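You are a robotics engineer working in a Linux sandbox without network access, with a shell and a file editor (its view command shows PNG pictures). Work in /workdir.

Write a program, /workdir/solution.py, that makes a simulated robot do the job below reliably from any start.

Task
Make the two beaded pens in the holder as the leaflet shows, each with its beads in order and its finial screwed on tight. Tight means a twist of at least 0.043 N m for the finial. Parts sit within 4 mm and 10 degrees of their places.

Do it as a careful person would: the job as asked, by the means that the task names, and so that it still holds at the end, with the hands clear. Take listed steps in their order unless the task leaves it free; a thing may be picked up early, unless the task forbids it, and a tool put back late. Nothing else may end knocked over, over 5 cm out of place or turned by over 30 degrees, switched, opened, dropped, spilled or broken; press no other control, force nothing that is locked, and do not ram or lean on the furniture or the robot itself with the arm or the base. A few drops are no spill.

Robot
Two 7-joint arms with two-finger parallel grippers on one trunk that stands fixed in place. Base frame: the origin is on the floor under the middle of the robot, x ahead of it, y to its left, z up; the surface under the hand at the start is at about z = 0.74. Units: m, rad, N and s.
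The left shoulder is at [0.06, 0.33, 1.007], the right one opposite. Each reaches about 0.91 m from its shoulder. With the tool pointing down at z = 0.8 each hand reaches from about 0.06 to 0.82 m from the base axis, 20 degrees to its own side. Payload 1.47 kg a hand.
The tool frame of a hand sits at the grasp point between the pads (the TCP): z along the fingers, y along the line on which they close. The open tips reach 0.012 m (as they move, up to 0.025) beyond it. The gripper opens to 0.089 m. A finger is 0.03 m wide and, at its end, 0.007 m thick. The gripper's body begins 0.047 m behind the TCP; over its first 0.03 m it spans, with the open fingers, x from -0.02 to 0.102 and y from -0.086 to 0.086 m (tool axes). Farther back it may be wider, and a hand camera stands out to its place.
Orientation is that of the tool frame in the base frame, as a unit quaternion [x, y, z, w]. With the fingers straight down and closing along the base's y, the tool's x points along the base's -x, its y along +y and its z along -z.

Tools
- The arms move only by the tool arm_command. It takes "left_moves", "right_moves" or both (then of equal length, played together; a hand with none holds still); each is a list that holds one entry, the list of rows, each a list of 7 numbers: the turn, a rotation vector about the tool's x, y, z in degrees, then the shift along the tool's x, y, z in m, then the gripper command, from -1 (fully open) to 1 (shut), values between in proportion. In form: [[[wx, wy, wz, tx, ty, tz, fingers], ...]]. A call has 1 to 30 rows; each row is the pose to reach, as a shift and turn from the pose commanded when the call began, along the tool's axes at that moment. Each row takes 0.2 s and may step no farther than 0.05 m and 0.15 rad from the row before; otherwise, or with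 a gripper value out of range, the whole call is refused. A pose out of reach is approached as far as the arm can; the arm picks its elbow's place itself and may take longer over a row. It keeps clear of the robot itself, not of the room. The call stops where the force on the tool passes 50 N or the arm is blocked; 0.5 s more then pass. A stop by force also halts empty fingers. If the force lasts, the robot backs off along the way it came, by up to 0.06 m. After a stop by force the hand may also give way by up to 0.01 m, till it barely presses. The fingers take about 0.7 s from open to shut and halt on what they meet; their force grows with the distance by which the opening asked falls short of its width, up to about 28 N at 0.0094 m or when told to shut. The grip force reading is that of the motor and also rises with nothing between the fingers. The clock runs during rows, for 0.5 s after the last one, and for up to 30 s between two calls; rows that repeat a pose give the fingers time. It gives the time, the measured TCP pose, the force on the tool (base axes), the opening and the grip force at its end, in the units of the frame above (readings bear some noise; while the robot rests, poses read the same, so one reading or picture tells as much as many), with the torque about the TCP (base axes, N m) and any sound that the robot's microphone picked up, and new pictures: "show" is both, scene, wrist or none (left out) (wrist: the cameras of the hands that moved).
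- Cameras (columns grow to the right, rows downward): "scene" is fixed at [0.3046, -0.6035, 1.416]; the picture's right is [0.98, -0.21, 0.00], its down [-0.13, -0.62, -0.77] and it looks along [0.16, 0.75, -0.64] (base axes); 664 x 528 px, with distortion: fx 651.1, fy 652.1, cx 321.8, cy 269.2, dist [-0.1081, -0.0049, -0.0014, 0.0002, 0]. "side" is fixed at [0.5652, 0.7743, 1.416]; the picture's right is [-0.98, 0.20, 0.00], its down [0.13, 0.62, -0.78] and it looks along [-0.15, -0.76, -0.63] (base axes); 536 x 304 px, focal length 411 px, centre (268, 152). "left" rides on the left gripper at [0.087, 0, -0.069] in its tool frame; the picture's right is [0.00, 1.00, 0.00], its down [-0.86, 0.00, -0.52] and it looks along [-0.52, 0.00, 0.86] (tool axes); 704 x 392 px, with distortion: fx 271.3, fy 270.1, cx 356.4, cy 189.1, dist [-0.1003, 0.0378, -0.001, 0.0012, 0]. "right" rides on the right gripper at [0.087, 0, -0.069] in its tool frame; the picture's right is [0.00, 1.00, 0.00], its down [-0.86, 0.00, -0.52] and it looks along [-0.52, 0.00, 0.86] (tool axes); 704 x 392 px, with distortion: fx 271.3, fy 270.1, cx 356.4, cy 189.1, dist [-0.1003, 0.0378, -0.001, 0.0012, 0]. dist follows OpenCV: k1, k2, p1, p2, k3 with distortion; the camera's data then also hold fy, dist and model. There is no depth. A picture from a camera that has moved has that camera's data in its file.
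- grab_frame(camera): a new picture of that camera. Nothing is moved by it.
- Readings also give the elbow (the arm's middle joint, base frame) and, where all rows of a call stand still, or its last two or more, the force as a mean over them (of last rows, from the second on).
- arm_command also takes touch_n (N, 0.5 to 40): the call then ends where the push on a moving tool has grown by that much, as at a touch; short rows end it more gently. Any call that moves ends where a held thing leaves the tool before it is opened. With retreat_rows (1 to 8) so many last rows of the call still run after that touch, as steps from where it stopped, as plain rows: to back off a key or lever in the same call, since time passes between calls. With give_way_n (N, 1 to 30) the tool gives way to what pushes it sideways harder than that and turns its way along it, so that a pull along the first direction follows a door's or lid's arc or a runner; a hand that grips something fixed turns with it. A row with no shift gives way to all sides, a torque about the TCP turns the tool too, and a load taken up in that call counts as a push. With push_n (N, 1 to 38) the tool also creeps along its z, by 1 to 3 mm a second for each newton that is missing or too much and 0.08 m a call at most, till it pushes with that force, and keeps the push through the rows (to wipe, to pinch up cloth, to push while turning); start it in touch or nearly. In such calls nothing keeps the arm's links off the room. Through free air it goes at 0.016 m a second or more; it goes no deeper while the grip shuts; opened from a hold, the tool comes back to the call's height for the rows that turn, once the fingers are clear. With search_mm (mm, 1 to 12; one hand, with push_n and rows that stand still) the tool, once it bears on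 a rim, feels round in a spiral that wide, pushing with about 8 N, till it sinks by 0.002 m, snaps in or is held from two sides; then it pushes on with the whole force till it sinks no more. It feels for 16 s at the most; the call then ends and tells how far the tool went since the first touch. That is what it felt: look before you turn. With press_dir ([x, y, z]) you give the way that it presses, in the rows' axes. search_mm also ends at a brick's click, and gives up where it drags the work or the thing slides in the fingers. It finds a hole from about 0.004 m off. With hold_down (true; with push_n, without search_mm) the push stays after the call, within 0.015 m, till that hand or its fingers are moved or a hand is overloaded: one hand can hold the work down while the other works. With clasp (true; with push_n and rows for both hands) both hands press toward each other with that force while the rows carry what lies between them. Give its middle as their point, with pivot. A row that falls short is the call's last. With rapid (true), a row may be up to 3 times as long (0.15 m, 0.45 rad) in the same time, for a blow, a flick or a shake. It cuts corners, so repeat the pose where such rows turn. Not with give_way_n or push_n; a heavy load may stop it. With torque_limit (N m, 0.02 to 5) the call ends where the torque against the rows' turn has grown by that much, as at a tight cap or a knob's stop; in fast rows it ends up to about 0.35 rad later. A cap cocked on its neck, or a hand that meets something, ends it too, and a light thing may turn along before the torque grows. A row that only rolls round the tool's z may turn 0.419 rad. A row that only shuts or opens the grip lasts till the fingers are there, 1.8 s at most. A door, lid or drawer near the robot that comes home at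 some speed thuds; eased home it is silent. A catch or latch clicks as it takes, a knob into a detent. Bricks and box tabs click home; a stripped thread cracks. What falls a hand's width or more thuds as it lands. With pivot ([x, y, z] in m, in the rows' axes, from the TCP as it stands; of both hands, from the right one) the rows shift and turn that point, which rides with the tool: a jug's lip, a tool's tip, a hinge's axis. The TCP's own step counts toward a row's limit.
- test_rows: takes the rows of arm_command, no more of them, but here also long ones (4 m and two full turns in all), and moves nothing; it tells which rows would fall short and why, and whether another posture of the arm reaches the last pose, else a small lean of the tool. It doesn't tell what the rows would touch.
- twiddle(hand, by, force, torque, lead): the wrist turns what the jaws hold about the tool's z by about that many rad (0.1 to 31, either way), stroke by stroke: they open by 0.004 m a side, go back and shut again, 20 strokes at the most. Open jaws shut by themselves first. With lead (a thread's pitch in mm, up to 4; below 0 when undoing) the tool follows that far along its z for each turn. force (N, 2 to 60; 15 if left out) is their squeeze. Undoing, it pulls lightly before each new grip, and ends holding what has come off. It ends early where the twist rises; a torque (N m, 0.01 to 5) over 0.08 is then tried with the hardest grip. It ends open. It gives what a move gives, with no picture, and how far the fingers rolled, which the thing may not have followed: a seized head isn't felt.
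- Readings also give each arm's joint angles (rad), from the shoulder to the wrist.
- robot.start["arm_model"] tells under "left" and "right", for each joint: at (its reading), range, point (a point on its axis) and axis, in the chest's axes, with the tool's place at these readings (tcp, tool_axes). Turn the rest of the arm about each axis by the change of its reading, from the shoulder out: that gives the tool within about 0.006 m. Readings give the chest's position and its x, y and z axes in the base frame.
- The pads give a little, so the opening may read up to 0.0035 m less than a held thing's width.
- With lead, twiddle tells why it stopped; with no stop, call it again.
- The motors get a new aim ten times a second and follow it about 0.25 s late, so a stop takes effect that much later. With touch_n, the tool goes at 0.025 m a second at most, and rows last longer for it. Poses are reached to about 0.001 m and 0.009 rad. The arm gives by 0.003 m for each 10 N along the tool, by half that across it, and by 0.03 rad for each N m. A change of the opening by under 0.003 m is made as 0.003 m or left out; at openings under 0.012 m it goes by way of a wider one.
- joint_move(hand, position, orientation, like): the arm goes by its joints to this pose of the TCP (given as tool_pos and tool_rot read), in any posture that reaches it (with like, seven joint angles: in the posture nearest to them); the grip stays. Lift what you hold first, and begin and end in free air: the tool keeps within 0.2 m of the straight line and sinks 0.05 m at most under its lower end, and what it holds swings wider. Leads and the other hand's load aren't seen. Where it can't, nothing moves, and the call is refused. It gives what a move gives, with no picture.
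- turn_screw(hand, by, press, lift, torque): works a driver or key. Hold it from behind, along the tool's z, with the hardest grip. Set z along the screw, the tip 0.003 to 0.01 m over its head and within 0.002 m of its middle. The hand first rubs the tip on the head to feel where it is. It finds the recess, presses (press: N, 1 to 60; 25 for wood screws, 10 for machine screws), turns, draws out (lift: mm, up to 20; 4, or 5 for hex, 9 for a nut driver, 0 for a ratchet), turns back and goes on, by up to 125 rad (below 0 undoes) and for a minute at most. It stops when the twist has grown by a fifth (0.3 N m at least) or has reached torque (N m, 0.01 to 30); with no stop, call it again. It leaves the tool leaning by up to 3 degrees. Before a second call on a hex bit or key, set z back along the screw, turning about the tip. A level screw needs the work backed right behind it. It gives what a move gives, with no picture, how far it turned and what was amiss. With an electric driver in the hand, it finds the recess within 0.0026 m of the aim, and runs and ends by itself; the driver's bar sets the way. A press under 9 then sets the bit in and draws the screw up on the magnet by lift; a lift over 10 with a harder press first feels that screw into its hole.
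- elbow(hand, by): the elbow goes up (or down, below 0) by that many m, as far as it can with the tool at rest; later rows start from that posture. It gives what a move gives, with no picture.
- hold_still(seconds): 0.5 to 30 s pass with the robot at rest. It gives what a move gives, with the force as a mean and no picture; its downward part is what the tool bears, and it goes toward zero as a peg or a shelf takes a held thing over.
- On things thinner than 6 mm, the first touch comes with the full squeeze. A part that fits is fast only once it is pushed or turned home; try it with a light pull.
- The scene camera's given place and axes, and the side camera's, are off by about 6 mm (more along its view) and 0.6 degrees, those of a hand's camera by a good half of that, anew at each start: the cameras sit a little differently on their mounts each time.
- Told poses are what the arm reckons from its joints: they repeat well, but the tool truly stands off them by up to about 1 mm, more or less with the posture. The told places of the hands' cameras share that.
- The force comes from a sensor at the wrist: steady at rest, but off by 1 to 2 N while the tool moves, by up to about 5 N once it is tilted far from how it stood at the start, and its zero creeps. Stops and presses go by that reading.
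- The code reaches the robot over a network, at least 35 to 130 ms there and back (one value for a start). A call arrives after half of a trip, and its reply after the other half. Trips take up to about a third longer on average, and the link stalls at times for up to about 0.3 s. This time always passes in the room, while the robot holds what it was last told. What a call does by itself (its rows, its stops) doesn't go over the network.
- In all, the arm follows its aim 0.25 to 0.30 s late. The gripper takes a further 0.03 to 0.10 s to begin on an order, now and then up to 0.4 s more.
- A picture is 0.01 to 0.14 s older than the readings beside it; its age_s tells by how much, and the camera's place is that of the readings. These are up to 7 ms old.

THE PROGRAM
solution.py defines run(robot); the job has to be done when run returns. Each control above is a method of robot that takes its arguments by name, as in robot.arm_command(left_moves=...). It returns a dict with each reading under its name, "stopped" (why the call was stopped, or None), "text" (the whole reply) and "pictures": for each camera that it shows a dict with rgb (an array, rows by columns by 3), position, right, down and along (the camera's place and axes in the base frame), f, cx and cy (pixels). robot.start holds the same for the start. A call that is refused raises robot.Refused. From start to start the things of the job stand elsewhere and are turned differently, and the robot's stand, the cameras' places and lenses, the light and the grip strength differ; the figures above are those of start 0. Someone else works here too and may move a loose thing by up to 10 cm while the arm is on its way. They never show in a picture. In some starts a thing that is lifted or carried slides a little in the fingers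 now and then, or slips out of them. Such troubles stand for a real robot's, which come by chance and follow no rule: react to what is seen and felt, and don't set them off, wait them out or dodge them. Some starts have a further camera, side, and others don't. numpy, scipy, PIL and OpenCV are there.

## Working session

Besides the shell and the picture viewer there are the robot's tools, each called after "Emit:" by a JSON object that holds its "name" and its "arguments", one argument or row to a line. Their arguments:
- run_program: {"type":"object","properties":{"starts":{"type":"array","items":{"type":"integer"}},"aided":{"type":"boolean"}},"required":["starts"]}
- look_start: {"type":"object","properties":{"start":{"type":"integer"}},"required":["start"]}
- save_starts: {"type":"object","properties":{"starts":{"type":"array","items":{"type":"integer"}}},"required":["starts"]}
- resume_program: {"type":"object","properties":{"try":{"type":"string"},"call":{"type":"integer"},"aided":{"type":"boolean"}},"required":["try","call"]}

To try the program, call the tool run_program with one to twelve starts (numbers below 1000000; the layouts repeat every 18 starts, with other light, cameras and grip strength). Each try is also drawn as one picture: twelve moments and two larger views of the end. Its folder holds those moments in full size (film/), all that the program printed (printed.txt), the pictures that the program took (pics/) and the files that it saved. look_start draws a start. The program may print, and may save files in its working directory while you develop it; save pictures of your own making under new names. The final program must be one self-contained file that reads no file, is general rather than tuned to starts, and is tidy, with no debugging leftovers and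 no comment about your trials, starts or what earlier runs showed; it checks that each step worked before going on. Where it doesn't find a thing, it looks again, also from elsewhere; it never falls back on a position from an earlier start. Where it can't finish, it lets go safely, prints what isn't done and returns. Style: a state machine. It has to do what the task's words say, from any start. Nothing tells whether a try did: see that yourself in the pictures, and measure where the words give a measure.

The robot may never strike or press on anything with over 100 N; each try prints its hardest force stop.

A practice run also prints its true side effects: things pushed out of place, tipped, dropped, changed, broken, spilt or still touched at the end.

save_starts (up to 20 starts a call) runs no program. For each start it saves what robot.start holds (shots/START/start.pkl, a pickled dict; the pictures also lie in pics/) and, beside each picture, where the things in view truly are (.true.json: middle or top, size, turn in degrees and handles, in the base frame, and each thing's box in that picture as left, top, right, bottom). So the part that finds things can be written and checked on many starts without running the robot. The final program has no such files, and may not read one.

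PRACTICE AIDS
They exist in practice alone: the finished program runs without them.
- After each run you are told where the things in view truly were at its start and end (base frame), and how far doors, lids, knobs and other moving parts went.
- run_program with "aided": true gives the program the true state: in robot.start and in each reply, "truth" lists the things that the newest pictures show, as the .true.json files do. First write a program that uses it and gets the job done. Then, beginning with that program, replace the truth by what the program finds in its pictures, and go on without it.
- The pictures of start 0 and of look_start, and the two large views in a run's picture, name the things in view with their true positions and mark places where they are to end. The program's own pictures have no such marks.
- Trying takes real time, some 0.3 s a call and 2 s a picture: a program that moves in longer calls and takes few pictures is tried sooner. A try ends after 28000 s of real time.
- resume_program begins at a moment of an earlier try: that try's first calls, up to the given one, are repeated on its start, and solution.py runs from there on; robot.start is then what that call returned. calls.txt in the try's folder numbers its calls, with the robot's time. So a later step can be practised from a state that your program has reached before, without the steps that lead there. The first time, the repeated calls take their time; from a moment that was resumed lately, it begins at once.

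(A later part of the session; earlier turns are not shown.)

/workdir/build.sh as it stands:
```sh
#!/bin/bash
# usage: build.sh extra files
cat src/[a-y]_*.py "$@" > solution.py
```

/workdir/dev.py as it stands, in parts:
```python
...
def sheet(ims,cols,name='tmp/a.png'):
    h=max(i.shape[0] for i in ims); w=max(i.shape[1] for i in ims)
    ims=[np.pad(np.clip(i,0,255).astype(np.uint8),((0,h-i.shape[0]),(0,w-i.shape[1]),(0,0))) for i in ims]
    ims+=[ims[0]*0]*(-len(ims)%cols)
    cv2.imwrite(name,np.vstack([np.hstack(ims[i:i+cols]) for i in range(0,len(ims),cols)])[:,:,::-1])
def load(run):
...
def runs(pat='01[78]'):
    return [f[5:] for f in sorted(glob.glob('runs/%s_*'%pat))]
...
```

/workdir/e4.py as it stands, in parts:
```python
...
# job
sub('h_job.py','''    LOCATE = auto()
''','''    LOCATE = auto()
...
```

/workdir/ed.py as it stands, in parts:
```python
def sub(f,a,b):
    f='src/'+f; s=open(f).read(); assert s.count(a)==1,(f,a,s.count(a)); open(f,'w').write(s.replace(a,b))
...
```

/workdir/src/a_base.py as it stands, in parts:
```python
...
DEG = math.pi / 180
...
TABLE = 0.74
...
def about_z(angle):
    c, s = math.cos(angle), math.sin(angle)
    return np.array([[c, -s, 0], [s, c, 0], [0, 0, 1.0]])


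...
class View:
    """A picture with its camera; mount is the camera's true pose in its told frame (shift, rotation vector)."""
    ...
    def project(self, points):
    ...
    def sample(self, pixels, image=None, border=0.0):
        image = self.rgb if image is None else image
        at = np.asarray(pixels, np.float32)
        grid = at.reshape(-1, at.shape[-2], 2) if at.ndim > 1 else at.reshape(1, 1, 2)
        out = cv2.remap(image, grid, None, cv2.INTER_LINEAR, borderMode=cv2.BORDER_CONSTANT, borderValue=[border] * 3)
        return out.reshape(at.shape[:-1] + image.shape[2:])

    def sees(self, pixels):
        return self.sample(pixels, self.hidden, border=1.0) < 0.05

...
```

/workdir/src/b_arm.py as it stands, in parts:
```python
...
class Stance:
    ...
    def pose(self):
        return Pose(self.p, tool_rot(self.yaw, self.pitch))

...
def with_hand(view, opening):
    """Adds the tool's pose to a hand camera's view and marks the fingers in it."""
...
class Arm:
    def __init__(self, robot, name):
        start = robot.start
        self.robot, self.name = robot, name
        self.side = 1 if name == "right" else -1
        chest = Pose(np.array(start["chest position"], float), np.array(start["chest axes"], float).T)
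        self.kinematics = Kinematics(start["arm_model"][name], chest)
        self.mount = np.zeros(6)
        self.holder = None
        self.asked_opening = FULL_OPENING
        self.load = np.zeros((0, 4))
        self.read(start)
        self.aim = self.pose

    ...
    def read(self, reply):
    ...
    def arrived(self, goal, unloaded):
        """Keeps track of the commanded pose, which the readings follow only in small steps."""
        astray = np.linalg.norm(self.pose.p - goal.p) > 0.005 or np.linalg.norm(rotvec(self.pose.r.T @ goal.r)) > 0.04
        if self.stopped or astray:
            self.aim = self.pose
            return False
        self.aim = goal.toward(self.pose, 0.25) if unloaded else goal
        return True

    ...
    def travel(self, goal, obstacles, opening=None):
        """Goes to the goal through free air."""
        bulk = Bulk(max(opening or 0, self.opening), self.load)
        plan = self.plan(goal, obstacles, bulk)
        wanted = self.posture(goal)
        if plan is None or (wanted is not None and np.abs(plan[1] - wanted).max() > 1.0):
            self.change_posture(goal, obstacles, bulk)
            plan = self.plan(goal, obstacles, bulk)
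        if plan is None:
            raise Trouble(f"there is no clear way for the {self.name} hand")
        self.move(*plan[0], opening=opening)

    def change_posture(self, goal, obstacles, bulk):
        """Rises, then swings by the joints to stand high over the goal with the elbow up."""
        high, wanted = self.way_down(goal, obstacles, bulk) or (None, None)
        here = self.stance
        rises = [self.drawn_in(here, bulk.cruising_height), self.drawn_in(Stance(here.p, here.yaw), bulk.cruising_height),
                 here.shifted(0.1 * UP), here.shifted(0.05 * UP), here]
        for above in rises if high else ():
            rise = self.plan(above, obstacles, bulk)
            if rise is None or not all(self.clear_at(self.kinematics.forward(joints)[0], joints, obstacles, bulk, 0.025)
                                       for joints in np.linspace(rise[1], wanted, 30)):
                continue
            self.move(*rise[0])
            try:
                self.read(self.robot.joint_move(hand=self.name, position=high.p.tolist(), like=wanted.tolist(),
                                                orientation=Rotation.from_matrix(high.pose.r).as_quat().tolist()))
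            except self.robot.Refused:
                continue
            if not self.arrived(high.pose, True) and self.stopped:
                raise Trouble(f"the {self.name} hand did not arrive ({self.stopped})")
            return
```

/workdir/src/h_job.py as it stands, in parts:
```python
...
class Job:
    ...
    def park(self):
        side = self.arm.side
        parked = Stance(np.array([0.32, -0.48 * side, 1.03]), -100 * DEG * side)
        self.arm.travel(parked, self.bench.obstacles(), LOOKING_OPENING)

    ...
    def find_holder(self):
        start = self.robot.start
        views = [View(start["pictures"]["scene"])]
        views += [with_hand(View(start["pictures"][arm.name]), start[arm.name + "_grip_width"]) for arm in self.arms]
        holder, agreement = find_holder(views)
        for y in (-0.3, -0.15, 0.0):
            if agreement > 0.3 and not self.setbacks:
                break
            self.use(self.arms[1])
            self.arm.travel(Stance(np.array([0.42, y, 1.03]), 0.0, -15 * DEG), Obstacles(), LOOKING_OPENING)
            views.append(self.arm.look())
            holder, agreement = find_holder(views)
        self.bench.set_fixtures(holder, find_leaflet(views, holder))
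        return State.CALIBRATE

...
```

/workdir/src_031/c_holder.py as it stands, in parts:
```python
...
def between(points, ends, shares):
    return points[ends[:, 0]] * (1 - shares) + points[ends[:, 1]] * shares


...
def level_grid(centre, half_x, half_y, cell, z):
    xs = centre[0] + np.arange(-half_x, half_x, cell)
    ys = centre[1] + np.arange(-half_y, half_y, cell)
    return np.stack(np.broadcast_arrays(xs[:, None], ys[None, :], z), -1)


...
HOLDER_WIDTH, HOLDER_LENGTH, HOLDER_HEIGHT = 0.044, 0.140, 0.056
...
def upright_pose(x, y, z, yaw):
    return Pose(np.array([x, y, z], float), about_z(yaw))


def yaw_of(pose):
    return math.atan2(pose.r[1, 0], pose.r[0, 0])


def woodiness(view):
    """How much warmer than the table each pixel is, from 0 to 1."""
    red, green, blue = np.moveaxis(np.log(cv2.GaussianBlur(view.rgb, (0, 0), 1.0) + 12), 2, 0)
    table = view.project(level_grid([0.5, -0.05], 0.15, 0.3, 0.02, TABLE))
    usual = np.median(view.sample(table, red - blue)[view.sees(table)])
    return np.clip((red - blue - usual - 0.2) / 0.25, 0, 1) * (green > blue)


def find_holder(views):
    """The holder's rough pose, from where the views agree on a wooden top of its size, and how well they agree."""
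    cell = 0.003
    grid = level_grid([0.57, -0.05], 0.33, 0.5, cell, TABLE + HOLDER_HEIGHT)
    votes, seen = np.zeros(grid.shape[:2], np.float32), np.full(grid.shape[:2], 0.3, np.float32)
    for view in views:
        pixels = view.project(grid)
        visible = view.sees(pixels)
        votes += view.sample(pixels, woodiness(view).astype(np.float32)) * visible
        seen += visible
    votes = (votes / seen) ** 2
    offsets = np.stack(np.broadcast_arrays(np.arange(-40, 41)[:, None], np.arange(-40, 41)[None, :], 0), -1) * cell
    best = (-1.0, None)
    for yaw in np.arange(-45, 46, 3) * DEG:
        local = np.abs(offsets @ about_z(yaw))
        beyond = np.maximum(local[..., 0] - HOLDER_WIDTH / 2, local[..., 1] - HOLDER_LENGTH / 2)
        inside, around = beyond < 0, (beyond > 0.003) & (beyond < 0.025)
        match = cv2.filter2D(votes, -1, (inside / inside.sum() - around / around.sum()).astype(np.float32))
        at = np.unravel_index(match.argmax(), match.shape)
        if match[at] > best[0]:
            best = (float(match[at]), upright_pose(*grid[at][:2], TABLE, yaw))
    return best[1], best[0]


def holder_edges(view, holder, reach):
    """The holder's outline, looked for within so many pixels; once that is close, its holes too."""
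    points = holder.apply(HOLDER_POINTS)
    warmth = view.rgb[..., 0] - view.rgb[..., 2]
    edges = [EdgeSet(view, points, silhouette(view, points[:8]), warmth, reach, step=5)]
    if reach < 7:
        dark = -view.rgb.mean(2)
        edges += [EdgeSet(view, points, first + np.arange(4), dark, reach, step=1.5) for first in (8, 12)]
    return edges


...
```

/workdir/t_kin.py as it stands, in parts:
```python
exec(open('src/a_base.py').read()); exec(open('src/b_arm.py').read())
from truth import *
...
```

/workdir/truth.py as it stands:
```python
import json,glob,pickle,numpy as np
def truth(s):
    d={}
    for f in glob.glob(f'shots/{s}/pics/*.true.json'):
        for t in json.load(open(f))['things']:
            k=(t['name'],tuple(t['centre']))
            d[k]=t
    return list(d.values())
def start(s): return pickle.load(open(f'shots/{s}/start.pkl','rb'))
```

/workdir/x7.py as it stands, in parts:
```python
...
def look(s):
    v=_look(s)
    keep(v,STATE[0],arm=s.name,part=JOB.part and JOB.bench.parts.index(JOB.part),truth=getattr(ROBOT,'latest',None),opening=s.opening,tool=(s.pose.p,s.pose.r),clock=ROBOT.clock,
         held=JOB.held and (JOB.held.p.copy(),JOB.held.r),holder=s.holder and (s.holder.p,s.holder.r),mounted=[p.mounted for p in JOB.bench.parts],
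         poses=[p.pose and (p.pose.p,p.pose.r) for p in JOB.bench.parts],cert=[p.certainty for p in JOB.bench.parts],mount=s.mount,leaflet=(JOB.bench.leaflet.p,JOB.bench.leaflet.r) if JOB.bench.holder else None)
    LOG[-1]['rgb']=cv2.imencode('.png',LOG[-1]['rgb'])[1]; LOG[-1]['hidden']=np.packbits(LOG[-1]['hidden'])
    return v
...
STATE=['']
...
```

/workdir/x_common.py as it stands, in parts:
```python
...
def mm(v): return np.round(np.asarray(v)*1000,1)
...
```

```bash
cd /workdir && cat dev.py; cat > t66.py <<'E'
from dev import *
import os,json,glob
ns=sorted(int(n) for n in os.listdir('shots'))
for n in ns:
    st=start(n); views=[View(st['pictures']['scene'])]+[with_hand(View(st['pictures'][a]),st[a+'_grip_width']) for a in('left','right')]
    T=truth(n) if 'truth' in globals() else None
    h,a=find_holder(views)
    t=[t for t in T if 'holder' in t['name']][0]
    print(n,mm(h.p[:2]).round(),round(yaw_of(h)/DEG),round(a,2),'true',mm(t['centre'][:2]).round(),t['yaw'],'ERR' if np.linalg.norm(h.p[:2]-t['centre'][:2])>0.015 else '')
E
timeout 500 python t66.py
```

```text
import glob,pickle,sys,time,os,json
for _f in sorted(glob.glob('/workdir/src/[a-y]_*.py')): exec(compile(open(_f).read(),_f,'exec'))
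from truth import *
def start_views(st):
    return [with_hand(View(p),st[c+'_grip_width']) if c in('left','right') else View(p) for c,p in st['pictures'].items()]
def sheet(ims,cols,name='tmp/a.png'):
    h=max(i.shape[0] for i in ims); w=max(i.shape[1] for i in ims)
    ims=[np.pad(np.clip(i,0,255).astype(np.uint8),((0,h-i.shape[0]),(0,w-i.shape[1]),(0,0))) for i in ims]
    ims+=[ims[0]*0]*(-len(ims)%cols)
    cv2.imwrite(name,np.vstack([np.hstack(ims[i:i+cols]) for i in range(0,len(ims),cols)])[:,:,::-1])
def load(run):
    f=glob.glob(f'runs/{run}*/log.pkl') if isinstance(run,str) else glob.glob(f'runs/{run:03d}_*/log.pkl')
    L=pickle.load(open(f[0],'rb'))
    for l in L:
        if l['rgb'].ndim<3: l['rgb']=cv2.imdecode(l['rgb'],1); l['hidden']=np.unpackbits(l['hidden'])[:392*704].reshape(392,704)
        v=View.__new__(View); v.rgb=l['rgb'].astype(np.float32); v.told=Pose(*l['told']); v.pose=Pose(*l['pose'])
        v.focal,v.centre,v.dist,v.hidden=l['focal'],l['centre'],l['dist'],l['hidden'].astype(np.float32)
        v.tool=v.told@CAMERA.inverse(); v.slopes=None; l['view']=v
    return L
def crop(v,px,w=60,h=None,k=4):
    h=h or w; x,y=int(px[0]),int(px[1]); im=v.rgb if hasattr(v,'rgb') else v
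    im=np.pad(im,((400,400),(400,400),(0,0)))[400+y-h//2:400+y+h//2,400+x-w//2:400+x+w//2]
    return cv2.resize(im,None,fx=k,fy=k,interpolation=cv2.INTER_CUBIC)
class Fake:
    class Refused(Exception): pass
    def __init__(s,n): s.start=start(n)
exec(open('/workdir/x_common.py').read())
def true_bench(n):
    H=pickle.load(open('tmp/holders.pkl','rb'))[n]; LF=pickle.load(open('tmp/leaflets.pkl','rb'))[n]
    b=Bench(); b.set_fixtures(upright_pose(round(H[0]/0.025)*0.025,round(H[1]/0.05)*0.05,TABLE,0),upright_pose(LF[0],LF[1],TABLE,LF[2]))
    set_truth(b,truth(n)); return b
def restore(l,bench=None):
    """bench with the logged fixtures and the true poses at that picture"""
    b=Bench(); h=Pose(*l['holder']) if l.get('holder') else bench.holder
    b.set_fixtures(h,Pose(*l['leaflet']))
    for p,m,q in zip(b.parts,l['mounted'],l['poses']):
        p.mounted=m; p.pose=q and Pose(*q)
    return b
def runs(pat='01[78]'):
    return [f[5:] for f in sorted(glob.glob('runs/%s_*'%pat))]
def survey_of(L):
    """the calibrated survey views, the bench after them, and the true poses"""
    S=[l for l in L if l['tag']=='calibrate']; first=L[len(S)]; b=restore(first)
    M={}
    for l in L[len(S):]: M.setdefault(l['arm'],l['mount'])
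    for l in S: l['view'].set_mount(M[l['arm']])
    return [l['view'] for l in S],b
def tpose(l,part,near):
    c=[t for t in l['truth'] if t['name']==true_name(part)]
    c.sort(key=lambda t:np.linalg.norm(np.array(t['centre'])-near))
    return true_pose(c[0]) if c else None
def overlay(v,centre,sets,w=50,k=5,h=None):
    """crop round a 3d point with convex outlines of point sets"""
    h=h or w; px=v.project(centre); im=np.clip(crop(v,px,w,h,k),0,255).astype(np.uint8).copy()
    o=np.array([int(px[0])-w//2,int(px[1])-h//2])
    for pts,col in sets:
        q=v.project(pts); q=q[silhouette(v,pts)] if len(pts)>2 else q
        cv2.polylines(im,[np.round(((q-o+0.5)*k-0.5)*8).astype(np.int32)],True,col,1,cv2.LINE_AA,3)
    return imTraceback (most recent call last):
  File "/workdir/t66.py", line 8, in <module>
    t=[t for t in T if 'holder' in t['name']][0]
      ~~~~~~~~~~~~~~~~~~~~~~~~~~~~~~~~~~~~~~~^^^
IndexError: list index out of range
```

```bash
cd /workdir && cat truth.py; python -c "
from dev import *
print([ (t['name'],t['centre']) for t in truth(117)])
H=pickle.load(open('tmp/holders.pkl','rb')); print({k:np.round(v,3).tolist() for k,v in H.items()})"
```

```text
import json,glob,pickle,numpy as np
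def truth(s):
    d={}
    for f in glob.glob(f'shots/{s}/pics/*.true.json'):
        for t in json.load(open(f))['things']:
            k=(t['name'],tuple(t['centre']))
            d[k]=t
    return list(d.values())
def start(s): return pickle.load(open(f'shots/{s}/start.pkl','rb'))
[('pink pen barrel', [0.562, 0.207, 0.745]), ('red round bead', [0.682, 0.043, 0.747]), ('white disc bead', [0.618, 0.092, 0.744]), ('orange hexagon bead', [0.639, 0.293, 0.747]), ('pink disc bead', [0.384, -0.091, 0.744]), ('yellow cube bead', [0.726, -0.071, 0.747]), ('teal pen barrel', [0.567, -0.202, 0.745]), ('green cube bead', [0.479, 0.1, 0.747]), ('black disc bead', [0.495, -0.161, 0.744]), ('blue round bead', [0.724, -0.153, 0.747]), ('teal disc bead', [0.458, -0.228, 0.744]), ('purple hexagon bead', [0.457, 0.059, 0.747]), ('finial', [0.737, -0.026, 0.748]), ('finial', [0.38, -0.001, 0.748])]
{0: [0.522, 0.055, 0.005], 1: [0.526, -0.051, -0.001], 2: [0.523, -0.101, -0.001], 3: [0.523, -0.052, 0.004], 4: [0.578, -0.048, 0.002], 5: [0.522, 0.047, 0.011], 6: [0.525, -0.15, 0.002], 7: [0.528, 0.0, 0.004], 8: [0.57, -0.005, -0.008], 9: [0.576, -0.005, -0.005], 10: [0.623, -0.098, 0.008], 11: [0.627, -0.152, -0.003], 12: [0.523, 0.002, -0.0], 13: [0.575, -0.154, -0.0], 14: [0.525, 0.052, 0.003], 15: [0.525, -0.0, 0.009], 16: [0.529, -0.151, -0.005], 17: [0.624, -0.005, -0.004]}
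```

```bash
cd /workdir && cat > t66.py <<'E'
from dev import *
H=pickle.load(open('tmp/holders.pkl','rb'))
ns=sorted(int(n) for n in os.listdir('shots'))
def maps(views,variant):
    cell = 0.003
    grid = level_grid([0.57, -0.05], 0.33, 0.5, cell, TABLE + HOLDER_HEIGHT)
    votes, seen = np.zeros(grid.shape[:2], np.float32), np.full(grid.shape[:2], 0.3, np.float32)
    for view in views:
        pixels = view.project(grid)
        visible = view.sees(pixels)
        votes += view.sample(pixels, woodiness(view).astype(np.float32)) * visible
        seen += visible
    votes = (votes / seen) ** 2
    offsets = level_grid([0,0],0.1201,0.1201,cell,0.0)
    out=[]
    for yaw in np.arange(-45, 46, 3) * DEG:
        local = (offsets @ about_z(yaw))
        dx,dy=np.abs(local[..., 0]) - HOLDER_WIDTH / 2, np.abs(local[..., 1]) - HOLDER_LENGTH / 2
        beyond = np.maximum(dx,dy)
        inside, around = beyond < 0, (beyond > 0.003) & (beyond < 0.025)
        f=lambda m,b=cv2.BORDER_REPLICATE: cv2.filter2D(votes,-1,(m/m.sum()).astype(np.float32),borderType=b)
        if variant==0: out.append(f(inside,cv2.BORDER_REFLECT_101)-f(around,cv2.BORDER_REFLECT_101))
        elif variant==1: out.append(f(inside)-f(around))
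        elif variant==2: out.append(f(inside)-np.maximum(f(around&(dy<0)),f(around&(dx<0))))
    return grid,np.array(out),votes
ims=[]
for n in ns:
    st=start(n); views=[View(st['pictures']['scene'])]+[with_hand(View(st['pictures'][a]),st[a+'_grip_width']) for a in('left','right')]
    t=H[n%18]; s=str(n)
    for v in range(3):
        grid,M,votes=maps(views,v); d=np.linalg.norm(grid[...,:2]-t[:2],axis=2); m=M.max(0)
        at=np.unravel_index(np.where(d>0.08,m,-1).argmax(),m.shape)
        bt=np.unravel_index(np.where(d<0.08,m,-1).argmax(),m.shape)
        s+=' | %.2f (%2.0fmm) false %.2f %s'%(m[d<0.02].max(),d[bt]*1e3,m[at],np.round(grid[at][:2],2))
    print(s)
    if n in(117,115,111,10,11,46,47,9): ims.append(np.dstack([votes*255]*3))
sheet(ims,4)
E
timeout 550 python t66.py
```

```text
0 | 0.65 (10mm) false 0.33 [0.74 0.04] | 0.65 (10mm) false 0.33 [0.74 0.04] | 0.62 (10mm) false 0.32 [0.74 0.04]
1 | 0.66 ( 4mm) false 0.41 [ 0.76 -0.14] | 0.66 ( 4mm) false 0.41 [ 0.76 -0.14] | 0.59 ( 4mm) false 0.39 [ 0.76 -0.14]
2 | 0.57 ( 2mm) false 0.37 [0.83 0.36] | 0.57 ( 2mm) false 0.37 [0.83 0.36] | 0.53 ( 2mm) false 0.32 [ 0.77 -0.23]
3 | 0.64 ( 4mm) false 0.40 [ 0.78 -0.25] | 0.64 ( 4mm) false 0.40 [ 0.78 -0.25] | 0.59 ( 4mm) false 0.38 [ 0.78 -0.25]
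4 | 0.63 ( 6mm) false 0.39 [ 0.85 -0.17] | 0.63 ( 6mm) false 0.39 [ 0.85 -0.17] | 0.55 ( 6mm) false 0.39 [ 0.85 -0.17]
5 | 0.72 ( 3mm) false 0.33 [ 0.9  -0.09] | 0.72 ( 3mm) false 0.29 [ 0.78 -0.06] | 0.69 ( 3mm) false 0.29 [ 0.78 -0.06]
6 | 0.57 ( 6mm) false 0.33 [ 0.75 -0.04] | 0.57 ( 6mm) false 0.33 [ 0.75 -0.04] | 0.54 ( 6mm) false 0.29 [ 0.77 -0.22]
7 | 0.71 ( 3mm) false 0.33 [0.85 0.45] | 0.71 ( 3mm) false 0.31 [0.85 0.45] | 0.60 ( 2mm) false 0.27 [0.85 0.45]
8 | 0.66 ( 3mm) false 0.32 [ 0.84 -0.08] | 0.66 ( 3mm) false 0.32 [ 0.84 -0.08] | 0.61 ( 2mm) false 0.32 [ 0.84 -0.08]
9 | 0.60 ( 9mm) false 0.38 [0.69 0.44] | 0.60 ( 9mm) false 0.37 [ 0.8  -0.08] | 0.56 (11mm) false 0.33 [ 0.83 -0.15]
10 | 0.63 ( 2mm) false 0.41 [ 0.3  -0.35] | 0.63 ( 2mm) false 0.41 [ 0.3  -0.35] | 0.58 ( 2mm) false 0.38 [ 0.3  -0.37]
11 | 0.59 (13mm) false 0.34 [0.26 0.1 ] | 0.59 (13mm) false 0.42 [0.26 0.39] | 0.55 (13mm) false 0.29 [0.26 0.1 ]
12 | 0.67 ( 1mm) false 0.43 [0.65 0.45] | 0.67 ( 1mm) false 0.41 [ 0.79 -0.12] | 0.62 ( 1mm) false 0.38 [ 0.79 -0.12]
13 | 0.56 ( 8mm) false 0.37 [0.69 0.33] | 0.56 ( 8mm) false 0.37 [0.69 0.33] | 0.44 ( 8mm) false 0.30 [0.68 0.3 ]
14 | 0.62 ( 9mm) false 0.32 [0.7  0.18] | 0.62 ( 9mm) false 0.32 [0.7  0.18] | 0.56 ( 9mm) false 0.29 [0.7  0.19]
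15 | 0.63 ( 6mm) false 0.45 [0.64 0.45] | 0.63 ( 6mm) false 0.42 [ 0.79 -0.11] | 0.56 ( 6mm) false 0.41 [ 0.79 -0.11]
16 | 0.60 ( 7mm) false 0.43 [0.64 0.35] | 0.60 ( 7mm) false 0.43 [0.64 0.35] | 0.57 ( 7mm) false 0.32 [0.64 0.35]
17 | 0.51 ( 6mm) false 0.35 [0.24 0.01] | 0.51 ( 6mm) false 0.32 [ 0.26 -0.21] | 0.44 ( 6mm) false 0.28 [ 0.26 -0.21]
27 | 0.59 (24mm) false 0.31 [ 0.79 -0.08] | 0.59 (24mm) false 0.31 [ 0.79 -0.08] | 0.51 (24mm) false 0.29 [ 0.78 -0.07]
35 | 0.61 (19mm) false 0.32 [0.26 0.13] | 0.61 (19mm) false 0.35 [0.26 0.13] | 0.56 (18mm) false 0.29 [ 0.84 -0.14]
40 | 0.63 ( 8mm) false 0.48 [0.68 0.45] | 0.63 ( 8mm) false 0.38 [0.68 0.44] | 0.60 ( 8mm) false 0.33 [0.67 0.43]
41 | 0.69 ( 9mm) false 0.29 [0.52 0.13] | 0.69 ( 9mm) false 0.29 [0.52 0.13] | 0.64 ( 9mm) false 0.24 [0.54 0.13]
42 | 0.61 (15mm) false 0.44 [0.83 0.32] | 0.61 (15mm) false 0.44 [0.83 0.32] | 0.54 (15mm) false 0.33 [0.63 0.31]
43 | 0.66 ( 7mm) false 0.35 [ 0.77 -0.09] | 0.66 ( 7mm) false 0.35 [ 0.77 -0.09] | 0.63 ( 7mm) false 0.32 [ 0.77 -0.09]
44 | 0.63 ( 7mm) false 0.38 [ 0.84 -0.08] | 0.63 ( 7mm) false 0.38 [ 0.84 -0.08] | 0.55 ( 4mm) false 0.36 [ 0.84 -0.08]
45 | 0.52 ( 3mm) false 0.37 [0.78 0.11] | 0.52 ( 3mm) false 0.37 [0.78 0.11] | 0.45 ( 4mm) false 0.30 [0.79 0.11]
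46 | 0.62 ( 3mm) false 0.38 [0.75 0.36] | 0.62 ( 3mm) false 0.38 [0.75 0.36] | 0.55 ( 3mm) false 0.30 [ 0.27 -0.24]
47 | 0.70 (12mm) false 0.40 [0.78 0.32] | 0.70 (12mm) false 0.40 [0.78 0.32] | 0.66 (12mm) false 0.30 [0.25 0.1 ]
48 | 0.64 (12mm) false 0.40 [0.64 0.45] | 0.64 (12mm) false 0.34 [ 0.78 -0.13] | 0.59 (12mm) false 0.34 [ 0.78 -0.13]
49 | 0.69 (10mm) false 0.38 [0.88 0.31] | 0.69 (10mm) false 0.38 [0.87 0.28] | 0.67 (10mm) false 0.32 [ 0.83 -0.2 ]
50 | 0.64 ( 9mm) false 0.27 [0.82 0.44] | 0.64 ( 9mm) false 0.25 [0.83 0.45] | 0.62 ( 9mm) false 0.22 [0.71 0.1 ]
51 | 0.63 (12mm) false 0.39 [ 0.79 -0.11] | 0.63 (12mm) false 0.39 [ 0.79 -0.11] | 0.52 (12mm) false 0.38 [ 0.79 -0.11]
52 | 0.62 ( 5mm) false 0.29 [0.82 0.31] | 0.62 ( 5mm) false 0.29 [0.82 0.31] | 0.59 ( 5mm) false 0.26 [ 0.78 -0.23]
53 | 0.63 ( 8mm) false 0.35 [0.27 0.07] | 0.63 ( 8mm) false 0.36 [0.27 0.07] | 0.56 ( 8mm) false 0.32 [ 0.83 -0.13]
54 | 0.66 ( 8mm) false 0.34 [0.75 0.04] | 0.66 ( 8mm) false 0.34 [0.75 0.04] | 0.62 (11mm) false 0.33 [0.75 0.04]
55 | 0.67 ( 7mm) false 0.30 [ 0.76 -0.14] | 0.67 ( 7mm) false 0.30 [ 0.76 -0.14] | 0.61 ( 7mm) false 0.27 [ 0.76 -0.14]
56 | 0.64 ( 9mm) false 0.38 [ 0.76 -0.24] | 0.64 ( 9mm) false 0.38 [ 0.76 -0.24] | 0.60 ( 9mm) false 0.37 [ 0.76 -0.24]
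57 | 0.63 ( 5mm) false 0.36 [ 0.77 -0.25] | 0.63 ( 5mm) false 0.36 [ 0.77 -0.25] | 0.58 ( 5mm) false 0.35 [ 0.77 -0.25]
107 | 0.49 (10mm) false 0.37 [0.74 0.45] | 0.49 (10mm) false 0.37 [0.26 0.05] | 0.39 (13mm) false 0.33 [0.26 0.05]
109 | 0.70 (11mm) false 0.32 [ 0.75 -0.14] | 0.70 (11mm) false 0.36 [0.64 0.41] | 0.65 (10mm) false 0.31 [ 0.75 -0.14]
111 | 0.64 (13mm) false 0.38 [0.63 0.38] | 0.64 (13mm) false 0.38 [0.63 0.38] | 0.58 (13mm) false 0.31 [0.64 0.35]
115 | 0.62 (16mm) false 0.31 [ 0.76 -0.09] | 0.62 (16mm) false 0.31 [ 0.76 -0.09] | 0.58 (16mm) false 0.30 [ 0.76 -0.09]
117 | 0.50 ( 3mm) false 0.51 [ 0.24 -0.2 ] | 0.50 ( 3mm) false 0.33 [ 0.84 -0.14] | 0.43 ( 3mm) false 0.28 [ 0.84 -0.14]
```

```bash
cd /workdir && head -30 runs/032_start117/out.txt; head -40 runs/032_start117/calls.txt | cut -c1-200; grep -n "fell short" runs/0*/out.txt | grep -v start117 | cut -c1-200
```

```text
# find_holder None right 0 pic 0 call 0
# calibrate None right 0 pic 0 call 0
   [joint_move] [-0.52 -0.62 -0.    2.41 -0.    1.35 -1.92]
survey, calibrate: the left hand did not arrive (it fell short)
# recover None left 30 pic 7 call 18
# find_holder None left 30 pic 7 call 18
survey, find holder: the left hand did not arrive (it fell short)
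# recover None left 31 pic 7 call 19
# find_holder None left 31 pic 7 call 19
survey, find holder: the left hand did not arrive (it fell short)
# recover None left 32 pic 7 call 20
# find_holder None left 32 pic 7 call 20
survey, find holder: the left hand did not arrive (it fell short)
# recover None left 34 pic 7 call 21
# find_holder None left 34 pic 7 call 21
survey, find holder: the left hand did not arrive (it fell short)
# recover None left 35 pic 7 call 22
# find_holder None left 35 pic 7 call 22
survey, find holder: the left hand did not arrive (it fell short)
# recover None left 36 pic 7 call 23
# find_holder None left 36 pic 7 call 23
survey, find holder: the left hand did not arrive (it fell short)
# recover None left 37 pic 7 call 24
# find_holder None left 37 pic 7 call 24
survey, find holder: the left hand did not arrive (it fell short)
# recover None left 38 pic 7 call 25
# find_holder None left 38 pic 7 call 25
survey, find holder: the left hand did not arrive (it fell short)
# recover None left 39 pic 7 call 26
# find_holder None left 39 pic 7 call 26
1 2.0 s arm_command
2 4.9 s joint_move
3 6.3 s arm_command
4 11.2 s arm_command
5 11.3 s grab_frame
6 13.7 s arm_command
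7 13.8 s grab_frame
8 15.8 s arm_command
9 15.9 s grab_frame
10 18.3 s arm_command
11 18.3 s grab_frame
12 23.1 s arm_command
13 23.1 s grab_frame
14 25.8 s arm_command
15 25.8 s grab_frame
16 28.7 s arm_command
17 28.7 s grab_frame
18 30.2 s arm_command
19 31.3 s arm_command
20 32.5 s arm_command
21 33.6 s arm_command
22 34.8 s arm_command
23 36.0 s arm_command
24 37.1 s arm_command
25 38.2 s arm_command
26 39.4 s arm_command
27 40.5 s arm_command
28 41.7 s arm_command
29 42.9 s arm_command
30 44.0 s arm_command
31 45.1 s arm_command
32 46.3 s arm_command
33 47.5 s arm_command
34 48.6 s arm_command
35 49.8 s arm_command
36 50.8 s arm_command
runs/025_start63/out.txt:23:pink barrel (left pen), pick: the right hand did not arrive (it fell short)
runs/032_start111/out.txt:111:teal disc (right pen), pick: the left hand did not arrive (it fell short)
```

```bash
cd /workdir && cat > e1.py <<'E'
from ed import *
between('c_holder.py','def find_holder(views):','def holder_edges','''def find_holder(views):
    """The holder's rough pose, from where the views agree on a wooden top of its size, and its lead over other places."""
    cell = 0.003
    grid = level_grid([0.6, -0.05], 0.3, 0.45, cell, TABLE + HOLDER_HEIGHT)
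    votes, seen = np.zeros(grid.shape[:2], np.float32), np.full(grid.shape[:2], 0.3, np.float32)
    for view in views:
        pixels = view.project(grid)
        visible = view.sees(pixels)
        votes += view.sample(pixels, woodiness(view).astype(np.float32)) * visible
        seen += visible
    votes = (votes / seen) ** 2
    offsets = level_grid([0, 0], 0.1201, 0.1201, cell, 0.0)
    yaws, matches = np.arange(-45, 46, 3) * DEG, []
    for yaw in yaws:
        beyond = (np.abs(offsets @ about_z(yaw))[..., :2] - [HOLDER_WIDTH / 2, HOLDER_LENGTH / 2]).max(2)
        inside, around = beyond < 0, (beyond > 0.003) & (beyond < 0.025)
        pattern = (inside / inside.sum() - around / around.sum()).astype(np.float32)
        matches.append(cv2.filter2D(votes, -1, pattern, borderType=cv2.BORDER_REPLICATE))
    match = np.max(matches, 0)
    at = np.unravel_index(match.argmax(), match.shape)
    elsewhere = np.linalg.norm(grid - grid[at], axis=2) > 0.1
    yaw = yaws[np.argmax([layer[at] for layer in matches])]
    return upright_pose(*grid[at][:2], TABLE, yaw), float(match[at] - match[elsewhere].max())


''')
sub('h_job.py','''        holder, agreement = find_holder(views)
        for y in (-0.3, -0.15, 0.0):
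            if agreement > 0.3 and not self.setbacks:''','''        holder, lead = find_holder(views)
        for y in (-0.3, -0.15, 0.0):
            if lead > 0.2 and not self.setbacks:''')
sub('h_job.py','''            holder, agreement = find_holder(views)
        self.bench''','''            holder, lead = find_holder(views)
        self.bench''')
sub('b_arm.py','''        self.load = np.zeros((0, 4))
        self.read(start)''','''        self.load = np.zeros((0, 4))
        self.balked = False      # whether the last move fell short
        self.read(start)''')
sub('b_arm.py','''        if self.stopped or astray:
            self.aim''','''        self.balked = astray and not self.stopped
        if self.stopped or astray:
            self.aim''')
sub('b_arm.py','''        if plan is None or (wanted is not None and''','''        if plan is None or self.balked or (wanted is not None and''')
sub('b_arm.py','''        for above in rises if high else ():''','''        if self.balked:
            rises.reverse()
        for above in rises if high else ():''')
E
python e1.py; cat > t67.py <<'E'
from dev import *
H=pickle.load(open('tmp/holders.pkl','rb'))
ns=sorted(int(n) for n in os.listdir('shots'))
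s=''
for n in ns:
    st=start(n); views=[View(st['pictures']['scene'])]+[with_hand(View(st['pictures'][a]),st[a+'_grip_width']) for a in('left','right')]
    h,a=find_holder(views); s+='%d:%.0fmm %.0fdeg %.2f | '%(n,1e3*np.linalg.norm(h.p[:2]-H[n%18][:2]),yaw_of(h)/DEG,a)
print(s)
for r in runs('032')+runs('031'):
    L=load(r); S=[l for l in L if l['tag']=='calibrate']; n=int(r.split('start')[1])
    for arm in('left','right'):
        V=[l['view'] for l in S if l['arm']==arm][4:]
        if len(V)>2:
            h,a=find_holder(V); print(n,arm,len(V),'%.0fmm %.0fdeg %.2f'%(1e3*np.linalg.norm(h.p[:2]-H[n%18][:2]),yaw_of(h)/DEG,a),end=' | ')
E
timeout 560 python t67.py; cat x12.py | head -30; cat mkres.py
```

```text
0:8mm 0deg 0.32 | 1:4mm 0deg 0.25 | 2:1mm 3deg 0.23 | 3:4mm 0deg 0.25 | 4:7mm 0deg 0.24 | 5:4mm 0deg 0.43 | 6:6mm 0deg 0.24 | 7:3mm 0deg 0.44 | 8:3mm -3deg 0.34 | 9:9mm 0deg 0.24 | 10:1mm 3deg 0.26 | 11:12mm 0deg 0.28 | 12:2mm 0deg 0.26 | 13:9mm 0deg 0.21 | 14:9mm 0deg 0.30 | 15:6mm 0deg 0.21 | 16:7mm 0deg 0.22 | 17:6mm 3deg 0.25 | 27:24mm 0deg 0.30 | 35:19mm 0deg 0.31 | 40:8mm -3deg 0.25 | 41:8mm 0deg 0.47 | 42:15mm 3deg 0.17 | 43:6mm -3deg 0.31 | 44:6mm 0deg 0.24 | 45:3mm 0deg 0.15 | 46:2mm -6deg 0.32 | 47:11mm 0deg 0.30 | 48:12mm 0deg 0.30 | 49:9mm 0deg 0.31 | 50:9mm 6deg 0.40 | 51:12mm 0deg 0.24 | 52:4mm 0deg 0.33 | 53:7mm 3deg 0.32 | 54:9mm -3deg 0.32 | 55:7mm -3deg 0.37 | 56:8mm 0deg 0.27 | 57:4mm 0deg 0.27 | 107:11mm 0deg 0.21 | 109:12mm 0deg 0.38 | 111:14mm 0deg 0.26 | 115:16mm 0deg 0.31 | 117:4mm 3deg 0.17 | 
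107 left 5 6mm 0deg 0.37 | 107 right 5 6mm 0deg 0.43 | 108 left 5 7mm 0deg 0.52 | 108 right 5 5mm 0deg 0.38 | 109 left 5 1mm 0deg 0.39 | 109 right 5 4mm 0deg 0.38 | 110 left 5 2mm 0deg 0.39 | 110 right 5 3mm 3deg 0.39 | 111 left 5 2mm 3deg 0.30 | 111 right 5 3mm 0deg 0.51 | 112 left 5 2mm 0deg 0.29 | 112 right 5 2mm 3deg 0.41 | 113 left 5 3mm -3deg 0.40 | 113 right 5 3mm 0deg 0.47 | 114 left 5 2mm 3deg 0.33 | 114 right 5 3mm 3deg 0.36 | 115 left 5 1mm 0deg 0.41 | 115 right 5 3mm 3deg 0.38 | 116 left 5 8mm 0deg 0.49 | 116 right 5 8mm 3deg 0.41 | 117 left 3 75mm -45deg 0.21 | 118 left 5 1mm 0deg 0.24 | 118 right 5 4mm 0deg 0.35 | 101 left 5 4mm 0deg 0.43 | 101 right 5 6mm -3deg 0.32 | 102 left 5 3mm 0deg 0.36 | 102 right 5 3mm 3deg 0.35 | 103 left 5 3mm 3deg 0.28 | 103 right 5 3mm 0deg 0.43 | 104 left 5 3mm 0deg 0.45 | 104 right 5 0mm 3deg 0.45 | 105 left 5 1mm 0deg 0.44 | 105 right 5 1mm 3deg 0.42 | 106 left 5 4mm 0deg 0.40 | 106 right 5 2mm 0deg 0.49 | 
NAMES={'left':['pink pen barrel','orange hexagon bead','yellow cube bead'],'right':['teal pen barrel','green cube bead','purple hexagon bead']}
def main(J):
    resume(J); arm=J.arm; part=J.part; last={}; STATE[0]='x'
    def tr():
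        v=arm.look(); T={t['name']:t for t in ROBOT.latest}; o=[]
        for n in NAMES[part.side]:
            if n in T: o.append(int(round(wrap(T[n]['yaw']-last.get(n,T[n]['yaw']),360)))); last[n]=T[n]['yaw']
        return v,','.join(map(str,o))
    tr()
    for off in [(0,2),(0,-2),(2,0),(-2,0),(0,1.5),(0,-1.5),(1.5,0),(-1.5,0),(0,2.5),(0,-2.5),(2.5,0),(-2.5,0),(0,3),(0,-3),(3,0),(-3,0),(0,0)]:
        J.misses=0; J.align(); t=J.target.shifted(about_z(J.target.yaw)@[off[0]*MM,off[1]*MM,0]); lean=mm((J.target.pose.apply(J.held.p)-J.planner.mouth(part,arm))@about_z(t.yaw))[:2]
        arm.move(t.shifted(0.003*UP)); f0=arm.force
        arm.move(t.shifted(-0.007*UP),stride=0.001,touch_n=2); low=arm.stance; z=mm(arm.pose.p-t.p)[2]; _,a=tr()
        st=Stance.placing(J.held.p,low.pose.apply(J.held.p),low.yaw-FIRST_TURN); arm.move(st); v,b=tr()
        arm.move(st.shifted(0.014*UP),stride=0.004); w,c=tr(); ok=J.eyes.pen_follows(v,w,part,arm.holder); d=''
        if ok:
            arm.move(st.shifted(0.003*UP),stride=0.004,touch_n=3); arm.move(st,stride=0.001,touch_n=3)
            arm.move(Stance.placing(J.held.p,low.pose.apply(J.held.p),low.yaw+0.5)); arm.move(arm.stance.shifted(0.014*UP),stride=0.004); _,d=tr()
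        print(off,lean,z,'desc',a,'turn',b,'lift',c,int(ok),d)
"""writes tmp/state.py: the job's state at a logged picture"""
from t41 import *
L=lazy(sys.argv[1]); l=L[int(sys.argv[2])]
k={n:l[n] for n in('arm','part','held','holder','mounted','poses','mount','leaflet')}
open('tmp/state.py','w').write('\nimport pickle\nSAVED=pickle.loads(%r)\n'%pickle.dumps(k)+'''
def resume(J):
    k=SAVED; b=J.bench; arm=J.arm=J.arms[k['arm']=='right']; arm.holder=Pose(*k['holder']); arm.mount=k['mount']; b.set_fixtures(arm.holder,Pose(*k['leaflet']))
    for p,m,q in zip(b.parts,k['mounted'],k['poses']): p.mounted=m; p.pose=q and Pose(*q); p.certainty=0.6
    J.part=b.parts[k['part']]; J.surveyed=True
    if k['held']:
        J.held=Pose(*k['held']); arm.asked_opening=0; arm.load=J.part.balls(J.held); J.grasp=Grasp(arm,arm.stance,0.03,pinch=Pinch(arm.stance,J.part.shape.width))
''')
print(l['tag'],l['part'],l['arm'])
```

```bash
cd /workdir && cat > x13.py <<'E'

def main(J):
    J.arm=J.arms[0]; STATE[0]='x'
    for i in range(3):
        try:
            J.park(); print('ok',mm(J.arm.pose.p)); break
        except Trouble as t: print(t,mm(J.arm.pose.p),J.arm.balked)
    J.setbacks=1; J.find_holder(); print(mm(J.bench.holder.p))
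E
./build.sh x_common.py x7.py x13.py; sed -i 's/if JOB.bench.holder else None)/if JOB.bench.holder else None)/' x7.py; echo done
```

```text
done
```

Emit:
{"name": "resume_program", "arguments": {
  "try": "032_start117",
  "call": 18,
  "aided": true
}}

```text
start 117: the program ran to its end; ended at 38 s after 4 calls; force stops 0; side effects: none; picture: runs/036_start117/film.png
truly, at the start (base frame, m): pink pen barrel middle [0.562, 0.207, 0.745], turned -57.0 degrees; red round bead middle [0.682, 0.043, 0.747], turned -139.0 degrees; white disc bead middle [0.618, 0.092, 0.744], turned 69.0 degrees; orange hexagon bead middle [0.639, 0.293, 0.747], turned -90.0 degrees; pink disc bead middle [0.384, -0.091, 0.744], turned -34.0 degrees; yellow cube bead middle [0.726, -0.071, 0.747], turned 167.0 degrees; teal pen barrel middle [0.567, -0.202, 0.745], turned 85.0 degrees; green cube bead middle [0.479, 0.1, 0.747], turned 2.0 degrees; black disc bead middle [0.495, -0.161, 0.744], turned -165.0 degrees; blue round bead middle [0.724, -0.153, 0.747], turned 41.0 degrees; teal disc bead middle [0.458, -0.228, 0.744], turned 78.0 degrees; purple hexagon bead middle [0.457, 0.059, 0.747], turned -155.0 degrees; finial middle [0.737, -0.026, 0.748], turned -140.0 degrees; finial middle [0.38, -0.001, 0.748], turned 52.0 degrees
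truly, at the end (base frame, m): pink pen barrel middle [0.562, 0.207, 0.745], turned -57.0 degrees; red round bead middle [0.682, 0.043, 0.747], turned -139.0 degrees; white disc bead middle [0.618, 0.092, 0.744], turned 69.0 degrees; orange hexagon bead middle [0.639, 0.293, 0.747], turned -90.0 degrees; pink disc bead middle [0.384, -0.091, 0.744], turned -34.0 degrees; yellow cube bead middle [0.726, -0.071, 0.747], turned 167.0 degrees; teal pen barrel middle [0.567, -0.202, 0.745], turned 85.0 degrees; green cube bead middle [0.479, 0.1, 0.747], turned 2.0 degrees; black disc bead middle [0.495, -0.161, 0.744], turned -165.0 degrees; blue round bead middle [0.724, -0.153, 0.747], turned 41.0 degrees; teal disc bead middle [0.458, -0.228, 0.744], turned 78.0 degrees; purple hexagon bead middle [0.457, 0.059, 0.747], turned -155.0 degrees; finial middle [0.737, -0.026, 0.748], turned -140.0 degrees; finial middle [0.38, -0.001, 0.748], turned 52.0 degrees
the left hand did not arrive (it fell short) [ 198.5 -215.1 886.8] True|ok [ 319.6 480.2 1029.7]| 2134, in run| try: (main if 'main' in globals() else Job.run)(JOB)|~~~~~~~~~~~~~~~~~~~~~~~~~~~~~~~~~~~~~~~~~~^^^^^| File "solution.py", line 2152, in main| J.setbacks=1; J.find_holder(); print(mm(J.bench.holder.p))|~~~~~~~~~~~~~^^| File "solution.py", line 2095, in g| STATE[0]=name; print('#',name,s.part,s.arm.name,round(ROBOT.clock),'pic',len(LOG),'call',ROBOT.call|~^^^| File "solution.py", line 1764, in find_holder| views = [View(start["pictures"]["scene"])]|~~~~~~~~~~~~~~~~~^^^^^^^^^|KeyError: 'scene'
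```

```bash
cd /workdir && cat t41.py | head -30; cat t57.py; cat t53.py
```

```text
"""cache of align views"""
from dev import *
def lazy(r):
    return pickle.load(open(f'runs/{r}/log.pkl','rb'))
def view_of(l):
    v=View.__new__(View); v.rgb=cv2.imdecode(l['rgb'],1).astype(np.float32); v.told=Pose(*l['told']); v.pose=Pose(*l['pose'])
    v.focal,v.centre,v.dist=l['focal'],l['centre'],l['dist']; v.hidden=np.zeros(v.rgb.shape[:2],np.float32); v.slopes=None
    return with_hand(v,l['opening'])
if __name__=='__main__':
    A=[]
    for r in runs('0[1-4][0-9]'):
        if int(r[:3])<18 or int(r[:3])==21 or not os.path.exists(f'runs/{r}/log.pkl'): continue
        try: L=lazy(r)
        except Exception as e: continue
        for i,l in enumerate(L):
            if l['tag']=='align' and l['truth']:
                l['run']=r; l['i']=i; l['first']=L[i-1]['tag']=='pick'; l['next']=L[i+1]['tag'] if i+1<len(L) else ''; A.append(l)
    pickle.dump(A,open('tmp/align.pkl','wb')); print(len(A))
from t41 import *
names={'left':['pink pen barrel','red round bead','white disc bead','orange hexagon bead','pink disc bead','yellow cube bead'],'right':['teal pen barrel','green cube bead','black disc bead','blue round bead','teal disc bead','purple hexagon bead']}
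P=leaflet_steps()
for r in sys.argv[1:]:
    L=lazy(r)
    for side in names:
        ref=None
        print(r,side)
        for l in L:
            if l['part'] is None or l['part']<12 or P[l['part']].side!=side or l['tag'] not in('verify','start_finial','align'): continue
            T={t['name']:t for t in l['truth'] if t['centre'][2]>0.8 and t['centre'][2]<0.92}
            ref=ref or {}
            for n in T: ref.setdefault(n,T[n])
            print('  ',l['tag'][:5],round(l['clock']),[(round(wrap(T[n]['yaw']-ref[n]['yaw'],360)),round(T[n]['tilt'],1),round((T[n]['centre'][2]-ref[n]['centre'][2])*1e3)) if n in T else None for n in names[side]])
from t41 import *
NOM=float(sys.argv[2]) if len(sys.argv)>2 else 45
names={'left':['pink pen barrel','orange hexagon bead','yellow cube bead'],'right':['teal pen barrel','green cube bead','purple hexagon bead']}
def err(t):
    n=t['name']; return int(round(wrap(t['yaw']-(0 if 'pen' in n else 30 if 'hex' in n else NOM),60 if 'hex' in n else 90)))
for r in runs(sys.argv[1]):
    L=lazy(r); P=leaflet_steps(); out=r[4:]
    for side in names:
        rows=[]
        for l in L:
            if l['part'] is None or P[l['part']].side!=side or l['tag'] not in('verify','start_finial','align'): continue
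            if l['tag']=='align' and l['part']<12: continue
            T={t['name']:t for t in l['truth'] if t['centre'][2]>0.8 and t['centre'][2]<0.9}
            rows.append((l['tag'][0],[err(T[n]) if n in T else None for n in names[side]]))
        out+=' |'+side[0].upper()
        for k in range(3):
            s=[(t,v[k]) for t,v in rows if v[k] is not None]; seq=[s[0]]+[b for a,b in zip(s,s[1:]) if abs(b[1]-a[1])>=2] if s else []
            out+=' '+'>'.join('%s%d'%(t if i else '',v) for i,(t,v) in enumerate(seq))+'=%d'%s[-1][1] if s else ' -'
    print(out)
```

```bash
cd /workdir && timeout 550 python t53.py '03[12]' 0 2>&1 | tail -20
```

```text
start101 |L 0>v-4=-4 0>v-4=-4 0=-2 |R 0=-2 0=-2 0>v-3=-3
start102 |L -3>v-2=-2 0>v-2=-2 0>v-2=-2 |R 0>v-2=-2 0>v-3=-3 1>s-1>v-2=-2
start103 |L 0=-1 0>s-2=-2 0=-1 |R 0>s-3=-4 1>s-2>v-4=-4 0>s-3>v-4=-4
start104 |L 0>s-4=-4 0>s-4=-4 0>s-2=-2 |R -1>v-4=-4 0>s-1>v-4=-4 0>s-2>v-4=-4
start105 |L 0>v-4=-4 0>v-4=-4 -1>v-3=-3 |R 0>v-3=-3 0>v-2=-2 0>s3>v1=1
start106 |L 0>v-2=-2 -1>s-3>v-5=-5 -1>s-3=-3 |R -1=-2 0>v-2=-2 -1>s-3=-4
start107 |L 0>v-2=-2 -1>s8>s16=15 0>s12>s25>s33=33 |R 0>v-3=-3 0>s-2>v-5=-5 0>v-3=-3
start108 |L 0>v-3=-3 0>s-9>v-11=-11 0>s-13>v-15=-15 |R -1=-2 0>v-2=-2 0>s-2>v-5=-5
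start109 |L 0>v-3=-3 0>s-2>v-5=-5 -1>s-3>v-5=-5 |R 0>s-4=-3 0>s-4=-4 -2>s-7=-7
start110 |L 0>v-3=-3 0>s-2>v-4=-4 -1>v-4=-4 |R 0>s-3=-4 0>s-4=-5 -1>s-4=-4
start111 |L 0>v-2=-2 -1>v-4=-4 0>v-3=-3 |R 0=-2 0>v-3=-3 0>v-2=-2
start112 |L -1>v-3=-3 0>s18>v13=13 0>s18>v14=14 |R 0>v-3=-3 0>v-3=-3 0=-1
start113 |L 0>s-2>v-3=-3 0>v2>s0>v-2=-2 10>s8>v6=6 |R 0>s-2=-3 0>s-2>v-3=-3 0>s-2=-3
start114 |L 0>v-3=-3 0>s2>v-1=-1 0>v-2=-2 |R 0>v-3=-3 0>v-3=-3 0>s2>v-1=-1
start115 |L 0>v-4=-4 0>v-5=-5 0>v-3=-3 |R 0>s-3=-3 0>s-3>v-4=-4 0>s-3=-3
start116 |L 0>v-3=-3 0>s5>v2=2 0>s6>v4=4 |R 0=-2 0>s-3>v-5=-5 0>s-4>v-9=-9
start117 |L - - - |R - - -
start118 |L 0>v-4=-4 -1>v-4=-4 0=-2 |R 0>v-2=-2 0>v-2=-2 5>v5=5
```

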